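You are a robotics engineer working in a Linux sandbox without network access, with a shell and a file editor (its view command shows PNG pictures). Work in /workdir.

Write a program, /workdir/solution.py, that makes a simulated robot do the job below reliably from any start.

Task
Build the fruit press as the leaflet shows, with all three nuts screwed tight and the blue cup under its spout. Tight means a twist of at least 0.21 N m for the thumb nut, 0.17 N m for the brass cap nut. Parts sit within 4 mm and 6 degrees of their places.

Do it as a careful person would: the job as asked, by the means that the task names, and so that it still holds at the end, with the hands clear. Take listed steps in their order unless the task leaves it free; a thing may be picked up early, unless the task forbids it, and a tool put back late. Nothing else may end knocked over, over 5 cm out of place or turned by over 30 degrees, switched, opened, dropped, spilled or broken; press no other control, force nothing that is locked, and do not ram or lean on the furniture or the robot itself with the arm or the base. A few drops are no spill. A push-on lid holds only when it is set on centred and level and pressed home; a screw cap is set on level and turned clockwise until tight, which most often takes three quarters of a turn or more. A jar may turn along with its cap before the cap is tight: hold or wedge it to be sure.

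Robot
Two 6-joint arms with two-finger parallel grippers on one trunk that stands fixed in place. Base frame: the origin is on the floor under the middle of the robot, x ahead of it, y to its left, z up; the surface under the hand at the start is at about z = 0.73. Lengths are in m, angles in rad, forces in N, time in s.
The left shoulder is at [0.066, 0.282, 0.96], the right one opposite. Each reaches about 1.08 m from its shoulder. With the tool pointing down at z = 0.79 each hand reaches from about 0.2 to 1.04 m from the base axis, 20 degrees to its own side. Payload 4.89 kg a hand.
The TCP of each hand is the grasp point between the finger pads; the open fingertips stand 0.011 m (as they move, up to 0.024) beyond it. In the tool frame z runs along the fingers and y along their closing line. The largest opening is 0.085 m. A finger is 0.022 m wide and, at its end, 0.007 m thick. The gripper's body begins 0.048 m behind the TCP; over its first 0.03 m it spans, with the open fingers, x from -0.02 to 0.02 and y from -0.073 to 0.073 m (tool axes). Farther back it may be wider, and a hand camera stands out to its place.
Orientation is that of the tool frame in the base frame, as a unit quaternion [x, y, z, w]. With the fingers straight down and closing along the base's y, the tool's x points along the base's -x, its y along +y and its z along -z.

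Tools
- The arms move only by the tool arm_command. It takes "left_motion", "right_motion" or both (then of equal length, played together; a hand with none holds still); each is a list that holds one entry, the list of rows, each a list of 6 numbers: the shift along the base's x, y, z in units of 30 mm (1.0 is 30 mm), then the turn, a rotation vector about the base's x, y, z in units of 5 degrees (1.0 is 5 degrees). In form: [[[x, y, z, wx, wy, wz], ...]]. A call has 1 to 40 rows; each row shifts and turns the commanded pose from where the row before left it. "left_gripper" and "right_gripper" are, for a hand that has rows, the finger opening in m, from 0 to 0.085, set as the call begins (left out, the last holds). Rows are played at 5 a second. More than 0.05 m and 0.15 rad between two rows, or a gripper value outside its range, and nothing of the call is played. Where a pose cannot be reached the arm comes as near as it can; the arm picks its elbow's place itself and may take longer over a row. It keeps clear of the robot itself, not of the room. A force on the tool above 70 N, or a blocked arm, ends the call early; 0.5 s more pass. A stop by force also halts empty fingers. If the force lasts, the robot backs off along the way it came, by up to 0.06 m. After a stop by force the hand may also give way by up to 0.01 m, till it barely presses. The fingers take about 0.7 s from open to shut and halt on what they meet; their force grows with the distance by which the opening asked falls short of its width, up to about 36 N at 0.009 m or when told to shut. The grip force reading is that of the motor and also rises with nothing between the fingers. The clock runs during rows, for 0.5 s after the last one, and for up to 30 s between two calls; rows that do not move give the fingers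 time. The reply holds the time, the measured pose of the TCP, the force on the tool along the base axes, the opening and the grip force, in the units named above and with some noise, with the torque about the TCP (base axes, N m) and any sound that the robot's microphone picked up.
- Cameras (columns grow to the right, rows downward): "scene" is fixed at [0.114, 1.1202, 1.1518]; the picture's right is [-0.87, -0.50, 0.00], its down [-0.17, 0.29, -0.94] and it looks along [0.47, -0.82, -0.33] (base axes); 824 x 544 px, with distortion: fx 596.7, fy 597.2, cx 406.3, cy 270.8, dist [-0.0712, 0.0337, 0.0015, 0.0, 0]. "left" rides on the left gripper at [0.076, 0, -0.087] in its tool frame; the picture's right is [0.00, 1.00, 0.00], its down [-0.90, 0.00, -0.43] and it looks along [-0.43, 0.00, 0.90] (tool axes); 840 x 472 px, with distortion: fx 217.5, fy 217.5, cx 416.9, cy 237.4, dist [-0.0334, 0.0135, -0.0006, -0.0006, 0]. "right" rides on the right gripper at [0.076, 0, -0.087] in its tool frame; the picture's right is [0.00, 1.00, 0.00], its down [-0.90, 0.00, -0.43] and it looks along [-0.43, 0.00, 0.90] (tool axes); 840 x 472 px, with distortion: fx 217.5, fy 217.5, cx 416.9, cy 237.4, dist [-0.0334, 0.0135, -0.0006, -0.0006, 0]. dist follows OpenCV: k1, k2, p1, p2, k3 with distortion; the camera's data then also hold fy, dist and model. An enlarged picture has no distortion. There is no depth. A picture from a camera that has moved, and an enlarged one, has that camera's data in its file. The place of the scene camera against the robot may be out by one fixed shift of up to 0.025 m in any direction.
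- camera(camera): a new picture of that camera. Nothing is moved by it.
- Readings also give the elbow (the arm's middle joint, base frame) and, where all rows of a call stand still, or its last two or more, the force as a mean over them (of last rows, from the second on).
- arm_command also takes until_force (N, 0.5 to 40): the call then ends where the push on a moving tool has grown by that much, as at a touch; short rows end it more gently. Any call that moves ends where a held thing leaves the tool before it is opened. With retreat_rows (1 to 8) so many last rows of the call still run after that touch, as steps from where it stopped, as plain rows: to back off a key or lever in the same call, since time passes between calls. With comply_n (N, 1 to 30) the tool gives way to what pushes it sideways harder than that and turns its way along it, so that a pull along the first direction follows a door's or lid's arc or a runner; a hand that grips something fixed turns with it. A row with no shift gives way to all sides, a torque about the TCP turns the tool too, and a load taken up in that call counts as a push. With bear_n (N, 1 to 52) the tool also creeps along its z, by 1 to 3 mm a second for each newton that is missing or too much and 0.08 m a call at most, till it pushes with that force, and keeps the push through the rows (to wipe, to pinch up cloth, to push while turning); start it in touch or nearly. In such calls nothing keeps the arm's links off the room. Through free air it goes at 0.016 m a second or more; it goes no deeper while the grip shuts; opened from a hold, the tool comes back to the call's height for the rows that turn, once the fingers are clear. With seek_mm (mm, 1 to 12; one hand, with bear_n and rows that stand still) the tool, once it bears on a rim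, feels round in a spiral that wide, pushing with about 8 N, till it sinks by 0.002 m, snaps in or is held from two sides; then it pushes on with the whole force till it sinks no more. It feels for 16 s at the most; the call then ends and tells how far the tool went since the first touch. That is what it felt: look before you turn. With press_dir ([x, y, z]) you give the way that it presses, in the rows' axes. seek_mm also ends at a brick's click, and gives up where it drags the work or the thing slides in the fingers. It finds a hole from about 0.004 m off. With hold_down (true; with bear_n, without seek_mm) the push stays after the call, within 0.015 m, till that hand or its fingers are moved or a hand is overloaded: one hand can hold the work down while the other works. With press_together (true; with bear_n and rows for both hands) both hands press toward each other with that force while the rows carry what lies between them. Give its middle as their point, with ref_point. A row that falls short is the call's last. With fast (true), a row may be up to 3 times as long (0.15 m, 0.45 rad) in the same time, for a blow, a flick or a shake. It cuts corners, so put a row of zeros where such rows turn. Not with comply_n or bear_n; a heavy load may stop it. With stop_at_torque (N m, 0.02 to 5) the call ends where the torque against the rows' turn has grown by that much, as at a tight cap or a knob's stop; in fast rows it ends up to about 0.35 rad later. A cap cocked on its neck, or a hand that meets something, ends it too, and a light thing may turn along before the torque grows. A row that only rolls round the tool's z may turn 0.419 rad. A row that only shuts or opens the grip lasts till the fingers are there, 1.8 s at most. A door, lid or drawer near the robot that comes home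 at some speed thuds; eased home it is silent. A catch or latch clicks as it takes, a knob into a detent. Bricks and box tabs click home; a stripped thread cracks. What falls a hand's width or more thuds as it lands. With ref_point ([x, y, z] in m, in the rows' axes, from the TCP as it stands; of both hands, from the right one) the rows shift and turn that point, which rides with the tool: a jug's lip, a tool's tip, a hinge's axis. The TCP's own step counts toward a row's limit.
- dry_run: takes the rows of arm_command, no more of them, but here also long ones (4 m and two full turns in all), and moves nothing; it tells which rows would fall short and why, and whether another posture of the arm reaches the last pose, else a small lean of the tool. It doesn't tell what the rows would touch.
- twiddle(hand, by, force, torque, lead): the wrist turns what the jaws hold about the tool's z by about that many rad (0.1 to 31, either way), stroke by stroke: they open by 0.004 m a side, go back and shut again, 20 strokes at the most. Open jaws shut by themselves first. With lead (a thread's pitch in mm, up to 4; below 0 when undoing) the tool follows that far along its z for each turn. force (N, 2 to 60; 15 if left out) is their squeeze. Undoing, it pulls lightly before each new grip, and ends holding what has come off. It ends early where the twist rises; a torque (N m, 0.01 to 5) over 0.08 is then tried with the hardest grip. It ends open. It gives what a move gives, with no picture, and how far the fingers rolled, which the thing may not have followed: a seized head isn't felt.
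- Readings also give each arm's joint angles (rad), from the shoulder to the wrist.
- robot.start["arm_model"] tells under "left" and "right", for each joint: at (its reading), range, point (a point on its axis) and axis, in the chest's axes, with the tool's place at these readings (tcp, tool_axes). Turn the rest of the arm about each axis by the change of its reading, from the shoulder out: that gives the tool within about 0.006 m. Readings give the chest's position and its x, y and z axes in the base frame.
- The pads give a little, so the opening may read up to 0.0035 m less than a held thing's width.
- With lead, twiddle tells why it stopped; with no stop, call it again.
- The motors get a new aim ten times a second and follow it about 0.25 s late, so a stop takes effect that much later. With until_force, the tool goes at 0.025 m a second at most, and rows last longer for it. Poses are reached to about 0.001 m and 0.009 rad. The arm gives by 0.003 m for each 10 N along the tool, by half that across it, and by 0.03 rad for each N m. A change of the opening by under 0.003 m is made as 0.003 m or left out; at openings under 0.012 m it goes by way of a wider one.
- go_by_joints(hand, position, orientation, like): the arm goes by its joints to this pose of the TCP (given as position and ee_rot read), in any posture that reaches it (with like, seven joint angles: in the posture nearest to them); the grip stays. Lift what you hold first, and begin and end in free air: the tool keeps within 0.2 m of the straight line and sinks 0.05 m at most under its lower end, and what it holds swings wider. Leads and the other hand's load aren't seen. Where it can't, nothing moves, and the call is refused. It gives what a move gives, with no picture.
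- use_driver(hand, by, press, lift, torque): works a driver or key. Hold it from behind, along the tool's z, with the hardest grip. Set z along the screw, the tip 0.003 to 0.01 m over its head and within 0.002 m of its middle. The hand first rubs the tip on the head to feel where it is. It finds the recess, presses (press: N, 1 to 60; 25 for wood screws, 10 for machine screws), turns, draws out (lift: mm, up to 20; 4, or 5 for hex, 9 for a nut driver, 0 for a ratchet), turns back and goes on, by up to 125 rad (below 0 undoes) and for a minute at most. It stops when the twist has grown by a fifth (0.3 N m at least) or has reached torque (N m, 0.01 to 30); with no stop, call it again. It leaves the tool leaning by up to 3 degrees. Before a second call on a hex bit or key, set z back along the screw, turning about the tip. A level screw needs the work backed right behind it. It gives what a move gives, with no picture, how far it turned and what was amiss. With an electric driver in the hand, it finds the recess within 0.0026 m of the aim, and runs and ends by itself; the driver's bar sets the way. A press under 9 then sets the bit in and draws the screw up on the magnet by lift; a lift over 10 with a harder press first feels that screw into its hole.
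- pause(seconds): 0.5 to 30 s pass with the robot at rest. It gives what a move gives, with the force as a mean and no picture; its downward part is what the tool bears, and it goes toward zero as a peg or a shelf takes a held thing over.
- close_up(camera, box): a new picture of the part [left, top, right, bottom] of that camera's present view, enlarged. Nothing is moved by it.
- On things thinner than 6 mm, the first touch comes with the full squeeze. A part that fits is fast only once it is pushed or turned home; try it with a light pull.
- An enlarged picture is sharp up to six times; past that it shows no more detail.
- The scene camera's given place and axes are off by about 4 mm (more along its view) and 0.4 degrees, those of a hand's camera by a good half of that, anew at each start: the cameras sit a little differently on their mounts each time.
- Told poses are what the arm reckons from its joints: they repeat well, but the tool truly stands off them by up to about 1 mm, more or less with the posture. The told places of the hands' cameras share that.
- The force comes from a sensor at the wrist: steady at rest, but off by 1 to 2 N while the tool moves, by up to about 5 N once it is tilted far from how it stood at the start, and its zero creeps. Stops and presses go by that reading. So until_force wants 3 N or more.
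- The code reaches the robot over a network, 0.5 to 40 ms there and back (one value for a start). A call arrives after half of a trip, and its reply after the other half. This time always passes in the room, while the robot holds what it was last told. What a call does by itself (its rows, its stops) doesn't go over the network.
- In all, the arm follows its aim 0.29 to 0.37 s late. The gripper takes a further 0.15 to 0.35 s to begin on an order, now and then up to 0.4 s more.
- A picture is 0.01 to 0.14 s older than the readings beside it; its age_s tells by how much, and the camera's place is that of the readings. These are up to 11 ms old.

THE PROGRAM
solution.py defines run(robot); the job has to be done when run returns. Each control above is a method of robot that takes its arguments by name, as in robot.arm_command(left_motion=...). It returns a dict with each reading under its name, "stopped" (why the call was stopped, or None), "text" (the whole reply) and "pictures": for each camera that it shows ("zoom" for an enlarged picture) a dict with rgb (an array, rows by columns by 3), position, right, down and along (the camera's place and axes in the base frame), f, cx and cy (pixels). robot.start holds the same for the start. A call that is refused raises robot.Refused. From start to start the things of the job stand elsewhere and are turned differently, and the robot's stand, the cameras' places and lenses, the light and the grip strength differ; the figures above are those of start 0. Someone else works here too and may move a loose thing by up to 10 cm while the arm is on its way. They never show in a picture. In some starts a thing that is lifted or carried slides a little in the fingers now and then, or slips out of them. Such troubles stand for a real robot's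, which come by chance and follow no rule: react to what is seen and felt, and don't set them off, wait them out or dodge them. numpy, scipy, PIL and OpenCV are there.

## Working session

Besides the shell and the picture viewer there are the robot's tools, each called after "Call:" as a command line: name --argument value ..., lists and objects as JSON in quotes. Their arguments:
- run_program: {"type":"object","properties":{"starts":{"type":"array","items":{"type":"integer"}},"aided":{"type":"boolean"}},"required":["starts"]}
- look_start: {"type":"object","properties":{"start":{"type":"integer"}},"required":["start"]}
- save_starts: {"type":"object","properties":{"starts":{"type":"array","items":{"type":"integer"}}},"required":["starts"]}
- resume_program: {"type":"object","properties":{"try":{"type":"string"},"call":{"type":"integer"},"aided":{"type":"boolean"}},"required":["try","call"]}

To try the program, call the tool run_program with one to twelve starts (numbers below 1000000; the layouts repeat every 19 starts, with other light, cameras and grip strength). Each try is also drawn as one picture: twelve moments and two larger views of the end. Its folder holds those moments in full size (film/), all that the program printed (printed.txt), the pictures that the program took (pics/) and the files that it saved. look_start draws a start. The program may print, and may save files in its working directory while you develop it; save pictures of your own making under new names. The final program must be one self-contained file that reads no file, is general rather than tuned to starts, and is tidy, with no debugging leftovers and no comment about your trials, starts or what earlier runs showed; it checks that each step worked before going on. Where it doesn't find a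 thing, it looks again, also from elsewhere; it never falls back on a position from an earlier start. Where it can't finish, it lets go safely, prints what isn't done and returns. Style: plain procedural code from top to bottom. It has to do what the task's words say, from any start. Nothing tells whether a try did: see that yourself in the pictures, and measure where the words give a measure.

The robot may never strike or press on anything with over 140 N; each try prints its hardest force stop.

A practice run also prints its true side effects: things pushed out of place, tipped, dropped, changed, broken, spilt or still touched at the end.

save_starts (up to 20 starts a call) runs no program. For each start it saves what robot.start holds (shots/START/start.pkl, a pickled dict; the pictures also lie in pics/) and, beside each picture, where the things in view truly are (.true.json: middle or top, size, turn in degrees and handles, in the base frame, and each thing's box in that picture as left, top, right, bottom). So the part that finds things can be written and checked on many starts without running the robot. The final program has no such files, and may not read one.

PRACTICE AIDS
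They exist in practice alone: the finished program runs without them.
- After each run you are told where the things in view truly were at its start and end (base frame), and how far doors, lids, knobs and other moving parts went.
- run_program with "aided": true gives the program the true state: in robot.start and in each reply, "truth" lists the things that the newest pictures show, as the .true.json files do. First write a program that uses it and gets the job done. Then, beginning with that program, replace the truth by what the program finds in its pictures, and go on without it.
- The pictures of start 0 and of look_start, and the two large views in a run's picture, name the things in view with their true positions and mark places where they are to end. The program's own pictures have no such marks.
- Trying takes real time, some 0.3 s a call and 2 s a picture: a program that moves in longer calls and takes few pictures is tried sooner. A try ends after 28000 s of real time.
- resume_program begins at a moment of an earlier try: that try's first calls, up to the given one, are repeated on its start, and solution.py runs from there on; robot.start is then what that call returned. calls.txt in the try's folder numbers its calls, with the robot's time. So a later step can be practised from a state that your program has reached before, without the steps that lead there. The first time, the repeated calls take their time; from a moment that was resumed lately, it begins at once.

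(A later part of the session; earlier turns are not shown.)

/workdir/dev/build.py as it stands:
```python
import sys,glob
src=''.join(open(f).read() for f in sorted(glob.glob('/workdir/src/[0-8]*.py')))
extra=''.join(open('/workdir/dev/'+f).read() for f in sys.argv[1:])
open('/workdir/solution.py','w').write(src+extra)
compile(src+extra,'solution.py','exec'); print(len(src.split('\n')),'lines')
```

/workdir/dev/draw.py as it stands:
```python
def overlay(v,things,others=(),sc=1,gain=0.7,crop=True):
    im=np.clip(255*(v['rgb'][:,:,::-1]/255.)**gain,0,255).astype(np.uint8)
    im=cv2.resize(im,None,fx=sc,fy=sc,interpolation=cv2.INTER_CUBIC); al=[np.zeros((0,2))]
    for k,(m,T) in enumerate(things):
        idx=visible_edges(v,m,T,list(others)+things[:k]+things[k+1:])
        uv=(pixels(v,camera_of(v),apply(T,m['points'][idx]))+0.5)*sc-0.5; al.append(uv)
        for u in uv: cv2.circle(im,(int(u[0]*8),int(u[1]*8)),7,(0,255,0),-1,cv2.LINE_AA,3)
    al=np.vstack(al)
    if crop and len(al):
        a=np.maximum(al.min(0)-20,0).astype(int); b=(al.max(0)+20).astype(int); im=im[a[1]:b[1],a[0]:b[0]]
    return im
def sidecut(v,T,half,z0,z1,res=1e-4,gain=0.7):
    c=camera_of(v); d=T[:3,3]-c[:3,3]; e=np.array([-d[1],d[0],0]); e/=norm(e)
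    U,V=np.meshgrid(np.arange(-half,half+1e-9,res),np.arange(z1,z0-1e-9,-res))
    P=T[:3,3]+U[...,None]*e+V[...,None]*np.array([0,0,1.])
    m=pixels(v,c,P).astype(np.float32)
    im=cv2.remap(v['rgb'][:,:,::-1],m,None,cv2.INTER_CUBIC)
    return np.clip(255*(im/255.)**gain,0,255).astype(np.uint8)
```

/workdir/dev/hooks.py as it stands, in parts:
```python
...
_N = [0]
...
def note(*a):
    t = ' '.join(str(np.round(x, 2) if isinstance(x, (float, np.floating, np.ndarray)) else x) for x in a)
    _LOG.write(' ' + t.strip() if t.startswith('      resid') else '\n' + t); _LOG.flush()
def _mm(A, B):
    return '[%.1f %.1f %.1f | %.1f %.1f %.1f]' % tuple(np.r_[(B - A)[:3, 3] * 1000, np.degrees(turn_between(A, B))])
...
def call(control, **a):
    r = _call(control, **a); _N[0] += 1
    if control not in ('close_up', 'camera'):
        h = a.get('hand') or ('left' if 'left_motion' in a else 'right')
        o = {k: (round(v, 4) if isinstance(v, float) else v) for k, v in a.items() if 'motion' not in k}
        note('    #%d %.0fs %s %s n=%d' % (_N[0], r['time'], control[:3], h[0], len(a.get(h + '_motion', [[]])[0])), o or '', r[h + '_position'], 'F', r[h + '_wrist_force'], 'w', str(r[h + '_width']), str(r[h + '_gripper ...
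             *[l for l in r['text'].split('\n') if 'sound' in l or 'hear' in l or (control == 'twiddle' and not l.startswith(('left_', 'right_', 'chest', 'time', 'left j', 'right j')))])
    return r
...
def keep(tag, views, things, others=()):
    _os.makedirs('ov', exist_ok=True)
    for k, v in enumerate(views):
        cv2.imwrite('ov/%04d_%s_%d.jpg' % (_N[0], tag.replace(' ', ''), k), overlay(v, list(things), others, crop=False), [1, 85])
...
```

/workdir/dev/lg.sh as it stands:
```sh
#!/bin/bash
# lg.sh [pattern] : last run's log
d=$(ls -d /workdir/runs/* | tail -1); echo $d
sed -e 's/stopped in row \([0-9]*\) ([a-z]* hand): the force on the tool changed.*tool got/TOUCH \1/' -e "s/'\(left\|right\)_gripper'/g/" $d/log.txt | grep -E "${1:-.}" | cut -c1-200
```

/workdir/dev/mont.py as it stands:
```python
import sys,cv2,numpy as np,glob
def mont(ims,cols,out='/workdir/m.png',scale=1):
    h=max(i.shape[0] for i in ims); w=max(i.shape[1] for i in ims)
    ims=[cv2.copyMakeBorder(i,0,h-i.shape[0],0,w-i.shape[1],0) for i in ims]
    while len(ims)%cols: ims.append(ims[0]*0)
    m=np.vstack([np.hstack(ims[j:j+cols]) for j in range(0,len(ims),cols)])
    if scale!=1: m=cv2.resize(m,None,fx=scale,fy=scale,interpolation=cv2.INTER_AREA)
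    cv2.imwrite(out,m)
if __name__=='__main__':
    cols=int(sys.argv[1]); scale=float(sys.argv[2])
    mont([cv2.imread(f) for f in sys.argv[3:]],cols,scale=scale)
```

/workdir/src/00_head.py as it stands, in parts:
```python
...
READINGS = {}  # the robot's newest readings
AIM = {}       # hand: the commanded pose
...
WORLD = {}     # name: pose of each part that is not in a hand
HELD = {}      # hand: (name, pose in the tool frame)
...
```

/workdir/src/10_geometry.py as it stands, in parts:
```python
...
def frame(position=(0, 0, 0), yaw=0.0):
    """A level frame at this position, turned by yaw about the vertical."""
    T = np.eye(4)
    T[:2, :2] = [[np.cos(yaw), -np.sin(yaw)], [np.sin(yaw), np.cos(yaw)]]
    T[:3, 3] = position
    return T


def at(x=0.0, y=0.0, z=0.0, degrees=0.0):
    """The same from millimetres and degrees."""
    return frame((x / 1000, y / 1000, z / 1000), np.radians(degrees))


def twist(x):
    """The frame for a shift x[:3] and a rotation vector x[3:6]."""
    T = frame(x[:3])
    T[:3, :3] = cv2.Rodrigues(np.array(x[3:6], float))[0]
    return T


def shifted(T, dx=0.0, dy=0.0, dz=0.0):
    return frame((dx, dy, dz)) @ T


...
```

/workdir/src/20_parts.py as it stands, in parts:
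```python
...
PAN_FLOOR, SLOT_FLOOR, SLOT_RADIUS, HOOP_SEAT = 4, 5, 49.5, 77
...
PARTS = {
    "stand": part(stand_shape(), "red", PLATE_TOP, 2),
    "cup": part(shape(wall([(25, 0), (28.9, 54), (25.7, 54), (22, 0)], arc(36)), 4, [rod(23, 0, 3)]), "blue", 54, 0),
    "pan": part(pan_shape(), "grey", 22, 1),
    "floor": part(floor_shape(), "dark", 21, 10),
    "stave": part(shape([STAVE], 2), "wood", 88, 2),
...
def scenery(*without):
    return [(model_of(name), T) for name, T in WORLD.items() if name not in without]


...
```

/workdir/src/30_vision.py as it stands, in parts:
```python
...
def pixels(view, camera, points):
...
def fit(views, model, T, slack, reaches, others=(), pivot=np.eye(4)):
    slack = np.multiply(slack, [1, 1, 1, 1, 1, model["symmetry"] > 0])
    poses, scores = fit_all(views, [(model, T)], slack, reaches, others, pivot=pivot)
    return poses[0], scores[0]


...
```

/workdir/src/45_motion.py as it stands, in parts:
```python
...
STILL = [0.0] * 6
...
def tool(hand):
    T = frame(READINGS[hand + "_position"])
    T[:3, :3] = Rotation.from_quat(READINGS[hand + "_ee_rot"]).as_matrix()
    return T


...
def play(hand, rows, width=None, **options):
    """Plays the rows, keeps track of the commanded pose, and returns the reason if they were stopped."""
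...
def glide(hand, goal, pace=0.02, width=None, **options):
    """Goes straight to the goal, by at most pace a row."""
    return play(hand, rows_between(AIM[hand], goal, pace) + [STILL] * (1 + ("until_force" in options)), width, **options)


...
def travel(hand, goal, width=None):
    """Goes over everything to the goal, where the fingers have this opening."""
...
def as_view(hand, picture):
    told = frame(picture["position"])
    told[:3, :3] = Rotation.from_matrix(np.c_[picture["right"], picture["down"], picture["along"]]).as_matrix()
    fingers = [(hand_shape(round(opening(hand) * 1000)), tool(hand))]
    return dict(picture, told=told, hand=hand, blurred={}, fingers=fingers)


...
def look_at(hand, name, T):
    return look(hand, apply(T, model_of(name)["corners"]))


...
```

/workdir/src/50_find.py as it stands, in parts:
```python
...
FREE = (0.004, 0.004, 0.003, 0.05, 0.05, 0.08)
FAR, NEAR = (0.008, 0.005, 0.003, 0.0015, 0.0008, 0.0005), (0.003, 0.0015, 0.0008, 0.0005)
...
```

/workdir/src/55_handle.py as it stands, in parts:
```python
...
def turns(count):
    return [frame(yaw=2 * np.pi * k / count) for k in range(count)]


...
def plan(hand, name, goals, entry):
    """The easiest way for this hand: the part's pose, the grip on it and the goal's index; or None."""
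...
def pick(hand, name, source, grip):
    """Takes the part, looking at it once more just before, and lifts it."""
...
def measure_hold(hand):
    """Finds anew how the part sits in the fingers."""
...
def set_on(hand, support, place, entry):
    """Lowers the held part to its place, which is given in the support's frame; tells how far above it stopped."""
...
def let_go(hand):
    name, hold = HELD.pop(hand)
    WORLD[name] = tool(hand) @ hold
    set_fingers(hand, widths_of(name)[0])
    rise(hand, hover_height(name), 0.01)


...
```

```bash
cd /workdir; sed -n '/support floor/,$p' runs/022_start17/log.txt | grep '#' | sed -e 's/stopped in row \([0-9]*\) ([a-z]* hand): the force on the tool changed.*tool got/TOUCH \1/' | cut -c1-260; cd runs/022_start17; python /workdir/dev/mont.py 2 1 ov/*checkhoop* film/11*
```

```text
    #295 500s arm l n=2  [0.5746, 0.2809, 0.9437] F [0.8, -1.5, -1.1] w 0.0165 28.9  resid [-0.1 0.1 -0.2 | 0.4 0.2 -0.2]
    #296 501s arm l n=2  [0.5747, 0.281, 0.936] F [0.0, -1.2, -1.3] w 0.0165 29.1  resid [-0.0 0.2 0.1 | 0.4 0.2 -0.2]
    #297 504s arm l n=12 {'until_force': 10} [0.5749, 0.281, 0.9159] F [0.6, -0.5, 1.8] w 0.0168 28.7 stopped in row 11 (left hand): the force on the tool changed by as much as was asked; the commanded pose now lies on the row's line, as far along as the tool 
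    #298 505s arm l n=2 {'left_gripper': 0.026} [0.5748, 0.281, 0.9158] F [-0.1, -0.6, 0.4] w 0.0261 0.1  resid [0.1 0.2 -0.1 | 0.0 0.2 -0.3]
    #299 507s arm l n=5  [0.5744, 0.2811, 0.9478] F [0.2, -0.9, 0.3] w 0.0261 0.0  resid [-0.3 0.3 -0.1 | 0.0 0.2 -0.3]
    #300 509s arm l n=7  [0.5313, 0.2505, 0.9229] F [0.0, -0.5, 0.6] w 0.0261 0.1  resid [0.3 -0.3 -0.4 | -0.0 0.3 -0.5]
    #301 511s arm l n=2 {'left_gripper': 0.085} [0.5313, 0.2505, 0.9229] F [-0.2, -0.4, 0.6] w 0.0852 0.1  resid [0.1 -0.2 -0.2 | -0.0 0.3 -0.5]
    #302 514s arm l n=15 {'until_force': 12} [0.5323, 0.2516, 0.9111] F [-0.3, -1.2, 2.2] w 0.0852 0.2 stopped in row 12 (left hand): the force on the tool changed by as much as was asked; the commanded pose now lies on the row's line, as far along as the tool
    #303 518s arm l n=18 {'left_gripper': 0.085} [0.531, 0.2504, 0.9222] F [-0.2, -1.1, 0.8] w 0.0852 0.0  resid [-0.0 -0.4 -1.1 | -0.2 0.3 -0.2]
    #304 521s arm l n=15 {'until_force': 12} [0.532, 0.2508, 0.9122] F [-0.3, -0.9, 1.6] w 0.0852 0.2 stopped in row 11 (left hand): the force on the tool changed by as much as was asked; the commanded pose now lies on the row's line, as far along as the tool 
    #305 522s arm l n=3  [0.531, 0.2503, 0.9415] F [0.4, -1.3, -0.6] w 0.0852 0.0  resid [-0.0 -0.3 -0.7 | -0.0 0.1 -0.2]
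    #307 526s arm l n=16 {'left_gripper': 0.048} [0.6455, 0.5657, 0.9209] F [0.2, -1.2, 0.1] w 0.0483 0.0  resid [0.7 0.3 -0.4 | -0.0 0.2 -0.2]
    #309 529s arm l n=7 {'left_gripper': 0.048} [0.6629, 0.4979, 0.871] F [-0.5, -1.4, 0.1] w 0.0483 0.1  resid [-0.0 0.2 -0.3 | -0.4 0.2 -0.2]
    #311 530s arm l n=2  [0.663, 0.4979, 0.8541] F [0.3, -1.1, 0.5] w 0.0483 0.0  resid [-0.2 -0.2 0.0 | -0.4 0.2 -0.2]
    #312 533s arm l n=10 {'until_force': 4} [0.6633, 0.498, 0.826] F [0.1, -0.9, 0.4] w 0.0483 0.0  resid [0.1 -0.1 -0.1 | -0.4 0.2 -0.2]
    #313 534s arm l n=2 {'left_gripper': 0.0} [0.6633, 0.4979, 0.8261] F [-0.1, -1.4, 0.4] w 0.0315 28.8  resid [0.1 -0.2 0.1 | -0.4 0.2 -0.2]
    #314 536s arm l n=5  [0.663, 0.498, 0.8562] F [0.5, -1.2, -0.3] w 0.0 21.7 stopped in row 5 (left hand): the held thing left the tool; the commanded pose is now the measured one resid [-0.2 -0.1 0.0 | -0.4 0.2 -0.2]
```

View /workdir/m.png

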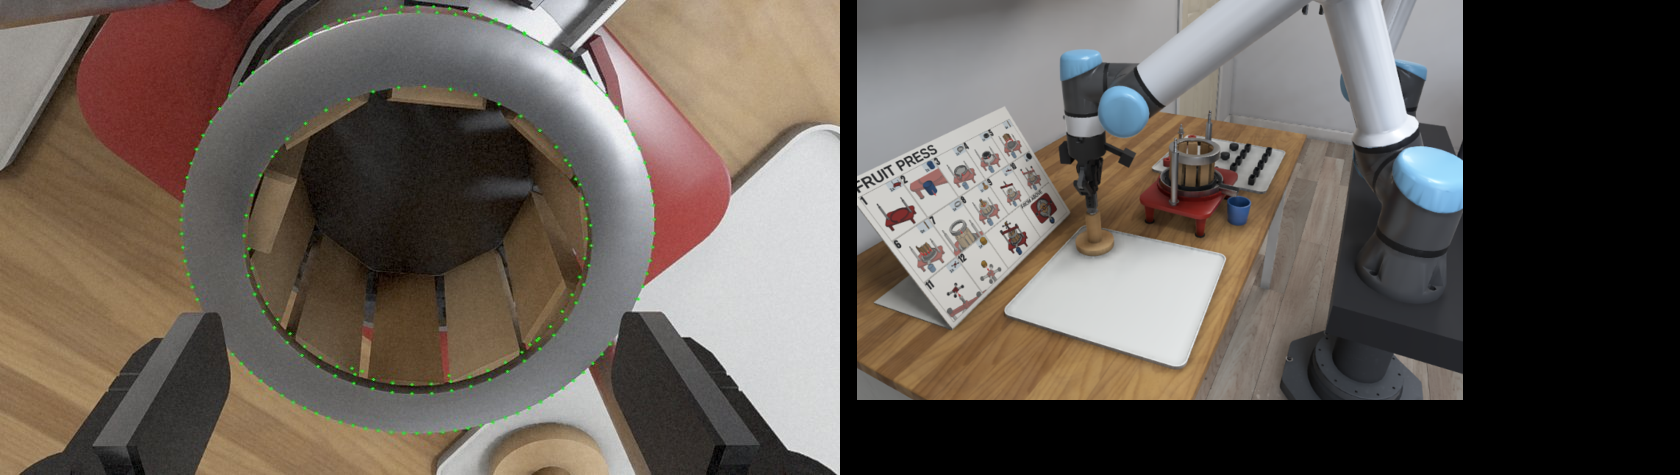

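```bash
cd /workdir && cat > dev/p_hoop.py <<'E'
h='left'; name='hoop'
SC=call('camera',camera='scene')['pictures']['scene']; SV=as_view('left',SC); _os.makedirs('ov',exist_ok=True)
def snap(tag,P):
    uv=pixels(SV,SV['told'],np.array([P]))[0]; box=[int(uv[0]-70),int(uv[1]-46),int(uv[0]+70),int(uv[1]+46)]
    cv2.imwrite('ov/s_%03d_%s.png'%(_N[0],tag),call('close_up',camera='scene',box=box)['pictures']['zoom']['rgb'][:,:,::-1])
    note('TR',tag,*[str(t['centre']) for t in READINGS.get('truth',[]) if 'hoop' in t['name']])
place=at(z=HOOP_SEAT); places=[place@t for t in turns(10)]; goals=[WORLD['floor']@p for p in places]
src,grip,k=plan(h,name,goals,0.017); pick(h,name,src,grip)
A=shifted(AIM[h],dz=0.2); glide(h,A,0.04)
P=frame((0.42,0.6,1.08))@twist([np.radians(55)*0.87,np.radians(55)*0.5,0,0,0,0][3:]+[np.radians(55)*0.87,np.radians(55)*0.5,0])@frame(-A[:3,3])@A
glide(h,P,0.04); play(h,[STILL]*2); snap('under',(tool(h)@HELD[h][1])[:3,3]); glide(h,A,0.04)
C=goals[0][:3,3]; snap('before',C)
set_on(h,'floor',places[k],0.017); snap('held',C); measure_hold(h)
let_go(h); snap('free',C)
vs=[look_at(h,name,goals[k])]; travel(h,shifted(AIM[h]@frame((0,0.08,0)),dz=0.04)); vs.append(look_at(h,name,goals[k]))
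T,q=fit(vs,PARTS[name],goals[k],FREE,FAR,scenery(name)); note('two views',_mm(goals[k],T),q); keep('two',vs,[(PARTS[name],T)])
E
echo '{"first":13,"last":12,"from":"020_start17","post":"p_hoop.py"}' > dev/cfg.json; python dev/build.py hooks.py x_steps.py
```

```text
1187 lines
```

Call:
resume_program --try "020_start17" --call 281 --aided true

```text
start 17: the program ran to its end; ended at 516 s after 31 calls; force stops 0; side effects: none; picture: runs/023_start17/film.png
truly, at the start (base frame, m): fruit press stand middle [0.53, 0.25, 0.846], turned -92.0 degrees; tasting cup middle [0.406, 0.487, 0.762], turned -6.0 degrees; juice pan middle [0.606, 0.657, 0.746], turned -86.0 degrees; basket floor middle [0.435, 0.663, 0.745], turned -86.0 degrees; wooden stave middle [0.42, 0.047, 0.779], turned -90.0 degrees; wooden stave middle [0.42, -0.009, 0.779], turned -90.0 degrees; wooden stave middle [0.42, -0.065, 0.779], turned -90.0 degrees; wooden stave middle [0.42, -0.121, 0.779], turned -90.0 degrees; wooden stave middle [0.42, -0.177, 0.779], turned -90.0 degrees; wooden stave middle [0.49, 0.047, 0.779], turned -90.0 degrees; wooden stave middle [0.49, -0.009, 0.779], turned -90.0 degrees; wooden stave middle [0.49, -0.065, 0.779], turned -90.0 degrees; wooden stave middle [0.49, -0.121, 0.779], turned -90.0 degrees; wooden stave middle [0.49, -0.177, 0.779], turned -90.0 degrees; basket hoop middle [0.521, 0.494, 0.745], turned -86.0 degrees; press plunger middle [0.664, 0.498, 0.78], turned -86.0 degrees
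truly, at the end (base frame, m): fruit press stand middle [0.53, 0.25, 0.846], turned -92.0 degrees; tasting cup middle [0.405, 0.253, 0.757], turned -38.0 degrees; juice pan middle [0.51, 0.251, 0.811], turned -91.0 degrees; basket floor middle [0.532, 0.25, 0.814], turned -54.0 degrees; wooden stave middle [0.581, 0.25, 0.853], turned -91.0 degrees; wooden stave middle [0.569, 0.22, 0.854], turned 52.0 degrees; wooden stave middle [0.546, 0.203, 0.853], turned 18.0 degrees; wooden stave middle [0.515, 0.203, 0.853], turned -18.0 degrees; wooden stave middle [0.491, 0.221, 0.853], turned -55.0 degrees; wooden stave middle [0.572, 0.279, 0.853], turned 124.0 degrees; wooden stave middle [0.548, 0.297, 0.853], turned -19.0 degrees; wooden stave middle [0.516, 0.298, 0.853], turned 17.0 degrees; wooden stave middle [0.491, 0.279, 0.853], turned 53.0 degrees; wooden stave middle [0.482, 0.251, 0.853], turned -91.0 degrees; basket hoop middle [0.528, 0.252, 0.893], turned -175.0 degrees; press plunger middle [0.664, 0.498, 0.78], turned -86.0 degrees
```

```bash
cd /workdir && dev/lg.sh '^[^ ]|^  [^ ]|rror' | sed 's/resid.*//'; python dev/mont.py 2 1 runs/023*/ov/s_*
```

```text
/workdir/runs/023_start17
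STEP 13 after call 281 real 0
  free fit hoop [0.1 -0.3 -0.3 | 0.1 -0.3 -0.0] z 4.69
  level fit [0.0 -0.3 -0.2 | 0.0 0.0 0.0] z 4.81 0.57
  above [0.5 -0.3 -0.1 | 0.2 0.6 -0.3]
  at grip [-0.2 -0.6 0.6 | 0.2 0.6 -0.3]
TR under [0.425, 0.591, 1.022]
TR before [0.52, 0.493, 0.975]
  hold [-0.9 0.3 0.7 | -1.0 -0.1 -0.0] 0.7 [-0.9 0.3 0.7 | -1.0 -0.1 0.0] 0.7 rel [  0.37 -53.22  33.86]
  support floor [0.2 -0.1 0.0 | 0.0 0.0 0.0] 0.54
  above [-0.4 0.1 -0.0 | 0.6 0.1 -0.4]
  down [0.0 0.5 0.5 | 0.4 0.1 -0.4]
TR held [0.531, 0.251, 0.895]
  hold [-0.1 -1.0 1.6 | -2.7 -0.0 0.0] 0.51 [-0.7 -1.1 3.6 | -3.9 1.6 0.1] 0.76 rel [ -0.33 -53.87  32.27]
TR free [0.528, 0.252, 0.893]
two views [-2.5 1.4 2.7 | -2.0 -1.7 0.0] 0.72
```

View /workdir/m.png

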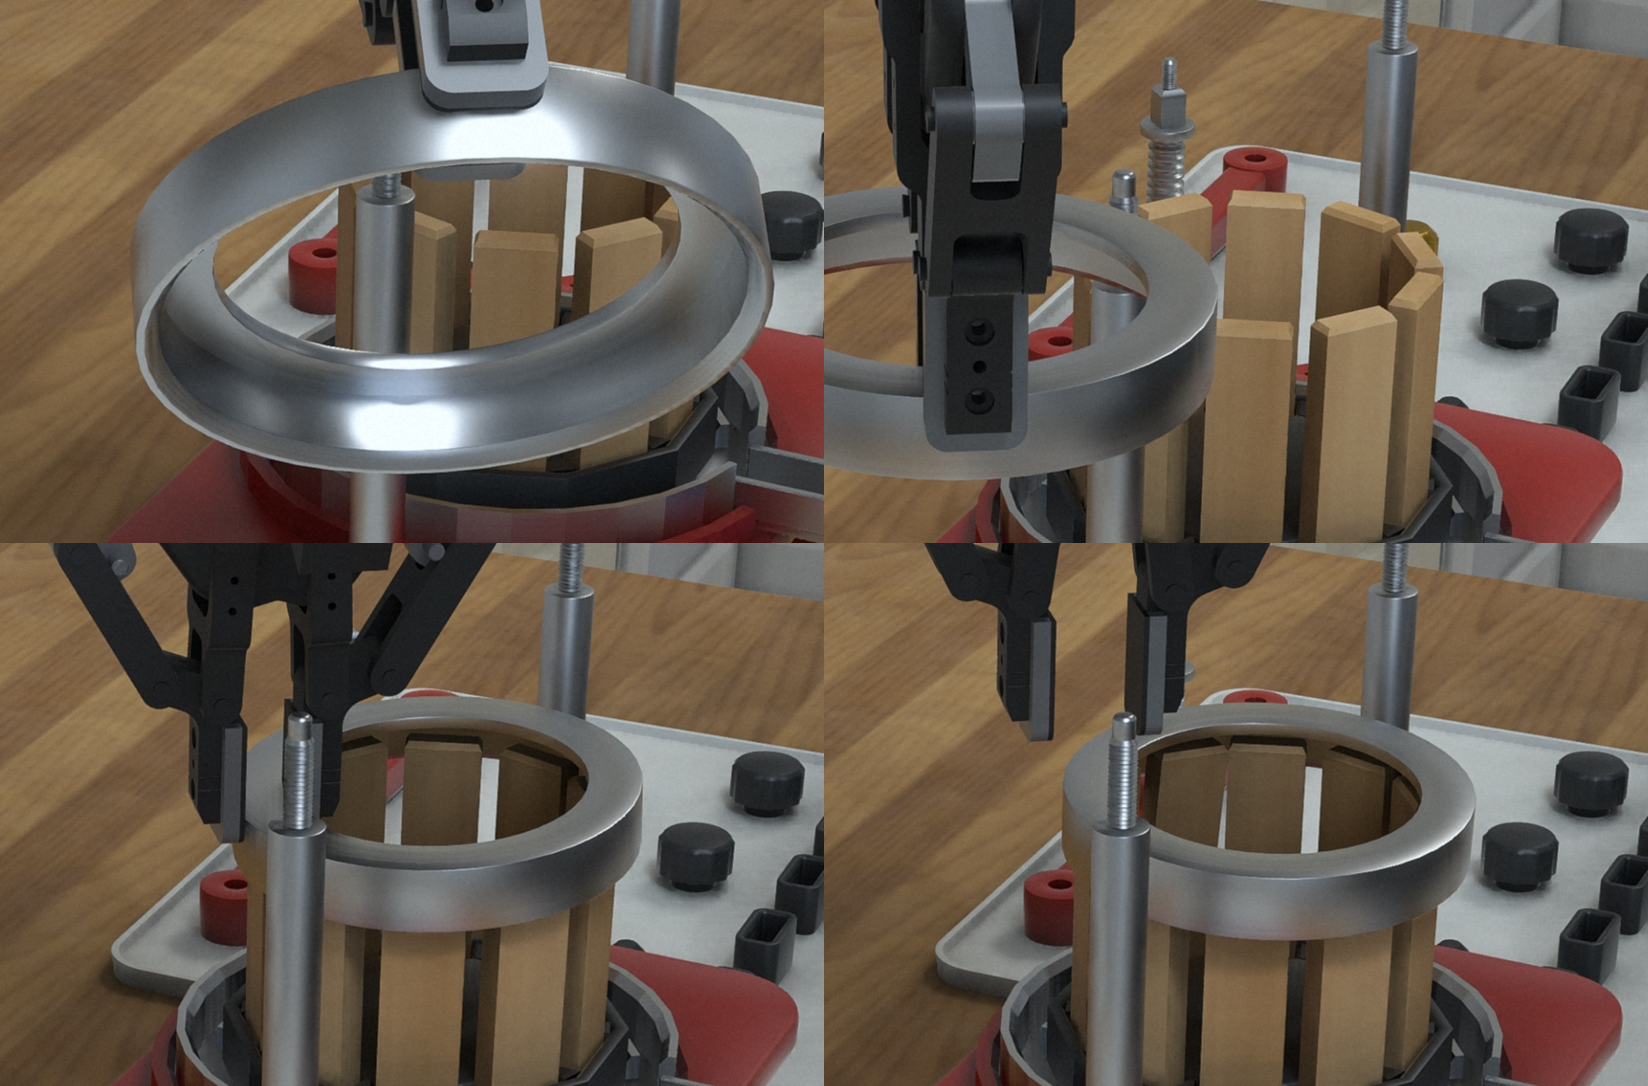

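```bash
cd /workdir && echo '{"first":16,"last":21,"from":"020_start17"}' > dev/cfg.json; python dev/build.py hooks.py x_steps.py
```

```text
1187 lines
```

Call:
resume_program --try "020_start17" --call 337

```text
start 17: the program ran to its end; ended at 783 s after 49 calls; force stops 0; side effects: none; picture: runs/024_start17/film.png
truly, at the start (base frame, m): fruit press stand middle [0.53, 0.25, 0.846], turned -92.0 degrees; tasting cup middle [0.406, 0.487, 0.762], turned -6.0 degrees; juice pan middle [0.606, 0.657, 0.746], turned -86.0 degrees; basket floor middle [0.435, 0.663, 0.745], turned -86.0 degrees; wooden stave middle [0.42, 0.047, 0.779], turned -90.0 degrees; wooden stave middle [0.42, -0.009, 0.779], turned -90.0 degrees; wooden stave middle [0.42, -0.065, 0.779], turned -90.0 degrees; wooden stave middle [0.42, -0.121, 0.779], turned -90.0 degrees; wooden stave middle [0.42, -0.177, 0.779], turned -90.0 degrees; wooden stave middle [0.49, 0.047, 0.779], turned -90.0 degrees; wooden stave middle [0.49, -0.009, 0.779], turned -90.0 degrees; wooden stave middle [0.49, -0.065, 0.779], turned -90.0 degrees; wooden stave middle [0.49, -0.121, 0.779], turned -90.0 degrees; wooden stave middle [0.49, -0.177, 0.779], turned -90.0 degrees; basket hoop middle [0.521, 0.494, 0.745], turned -86.0 degrees; press plunger middle [0.664, 0.498, 0.78], turned -86.0 degrees
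truly, at the end (base frame, m): fruit press stand middle [0.53, 0.25, 0.846], turned -92.0 degrees; tasting cup middle [0.405, 0.253, 0.757], turned -38.0 degrees; juice pan middle [0.509, 0.251, 0.811], turned -92.0 degrees; basket floor middle [0.531, 0.25, 0.814], turned -54.0 degrees; wooden stave middle [0.58, 0.25, 0.853], turned -90.0 degrees; wooden stave middle [0.571, 0.22, 0.853], turned 55.0 degrees; wooden stave middle [0.546, 0.203, 0.853], turned 17.0 degrees; wooden stave middle [0.516, 0.203, 0.853], turned -16.0 degrees; wooden stave middle [0.49, 0.221, 0.853], turned -55.0 degrees; wooden stave middle [0.57, 0.279, 0.853], turned 126.0 degrees; wooden stave middle [0.546, 0.295, 0.853], turned -18.0 degrees; wooden stave middle [0.516, 0.297, 0.853], turned 18.0 degrees; wooden stave middle [0.491, 0.279, 0.853], turned 54.0 degrees; wooden stave middle [0.481, 0.251, 0.853], turned -91.0 degrees; basket hoop middle [0.528, 0.247, 0.891], turned -169.0 degrees; press plunger middle [0.53, 0.25, 0.87], turned -101.0 degrees
```

```bash
cd /workdir && sed -e 's/stopped in row \([0-9]*\) ([a-z]* hand): the force on the tool changed.*tool got/TOUCH \1/' runs/024*/log.txt | grep -E '^[^ ]|^  [^ ]|twi|rror|: 10}|: 0.0}' | grep -v '^  above\|^left\|^right\|^chest' | sed 's/resid.*//' | cut -c1-520
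```

```text
STEP 16 after call 337 real 99
== thumb nut 1 left call 337 rolls 0.09 0.08
  free fit thumb nut 1 [0.6 0.7 0.3 | -0.2 1.3 -0.0] z 5.32
  level fit [1.1 0.6 0.1 | 0.0 0.0 0.0] z 5.12 0.46
  at grip [0.1 0.3 -0.4 | -0.0 -0.1 0.1]
    #345 579s arm l n=2 {'left_gripper': 0.0} [0.5378, -0.0774, 0.7642] F [-0.1, -0.9, 0.8] w 0.0285 29.1  
  hold [0.3 0.3 -0.4 | -0.0 0.2 0.0] 0.54 [0.2 0.3 -0.3 | -0.1 0.3 0.0] 0.54 rel [-0.4   0.21 29.31]
  support crossbar [-0.9 0.1 0.0 | 0.0 0.0 -0.7] 0.49
    #353 590s arm l n=10 {'until_force': 10} [0.5331, 0.3564, 0.9867] F [-0.3, -1.3, 1.5] w 0.0285 28.8 TOUCH 7 
  down [-0.1 -0.5 7.2 | -0.1 0.3 -0.0]
    #354 659s twi l n=0 {'hand': 'left', 'by': 31, 'force': 25, 'torque': 0.3, 'lead': 1.25} [0.5333, 0.3565, 0.9837] F [0.2, -1.0, 0.7] w 0.0441 0.1  fingers rolled: 18.5 strokes: 7
time: 658.8
fingers rolled: 18.5
strokes: 7
  check [-1.3 -0.4 3.0 | 1.8 1.0 -0.0] 0.51
STEP 17 after call 357 real 340
== thumb nut 0 left call 357 rolls 0.45 -0.02
  free fit thumb nut 0 [0.3 2.4 0.9 | 1.0 1.4 -0.0] z 5.93
  level fit [0.8 2.1 0.8 | 0.0 0.0 0.0] z 5.76 0.43
  at grip [0.0 0.3 0.0 | -0.2 0.3 -0.2]
    #364 675s arm l n=2 {'left_gripper': 0.0} [0.5326, -0.1622, 0.7653] F [-0.4, -0.7, 0.2] w 0.0285 28.7  
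  hold [0.9 -0.1 -1.2 | -0.2 -0.6 0.0] 0.53 [0.9 -0.1 -1.2 | -0.2 -0.6 0.0] 0.53 rel [-0.95  0.17 30.55]
  support crossbar [0.2 -0.1 0.0 | 0.0 0.0 0.2] 0.49
    #372 685s arm l n=10 {'until_force': 10} [0.5263, 0.1446, 0.9877] F [1.0, -1.4, 1.1] w 0.0285 28.8 TOUCH 6 
  down [0.5 -0.7 7.0 | -0.3 -0.3 -0.1]
    #373 754s twi l n=0 {'hand': 'left', 'by': 31, 'force': 25, 'torque': 0.3, 'lead': 1.25} [0.527, 0.1444, 0.984] F [0.1, -0.8, -0.1] w 0.0441 0.0  fingers rolled: 18.326 strokes: 7
time: 754.1
fingers rolled: 18.326
strokes: 7
  check [-1.8 -0.9 1.8 | 0.2 1.2 0.0] 0.47
STEP 18 after call 376 real 602
== handwheel right call 376 rolls 0.28 -0.04
  free fit handwheel [0.5 0.1 1.8 | 0.0 0.0 0.2] z 6.82
  level fit [0.5 0.1 1.8 | 0.0 0.0 0.2] z 6.82 0.71
  at grip [-0.3 -0.4 0.2 | -0.1 0.3 0.1]
    #384 779s arm r n=2 {'right_gripper': 0.0} [0.5837, 0.0197, 0.7638] F [0.0, -0.2, -0.6] w 0.0339 28.9  
Traceback (most recent call last):
  File "solution.py", line 1238, in run
  File "solution.py", line 1169, in install
  File "solution.py", line 1073, in set_on
  File "solution.py", line 724, in travel
<run_path>.Setback: the right arm was held up on its way
```

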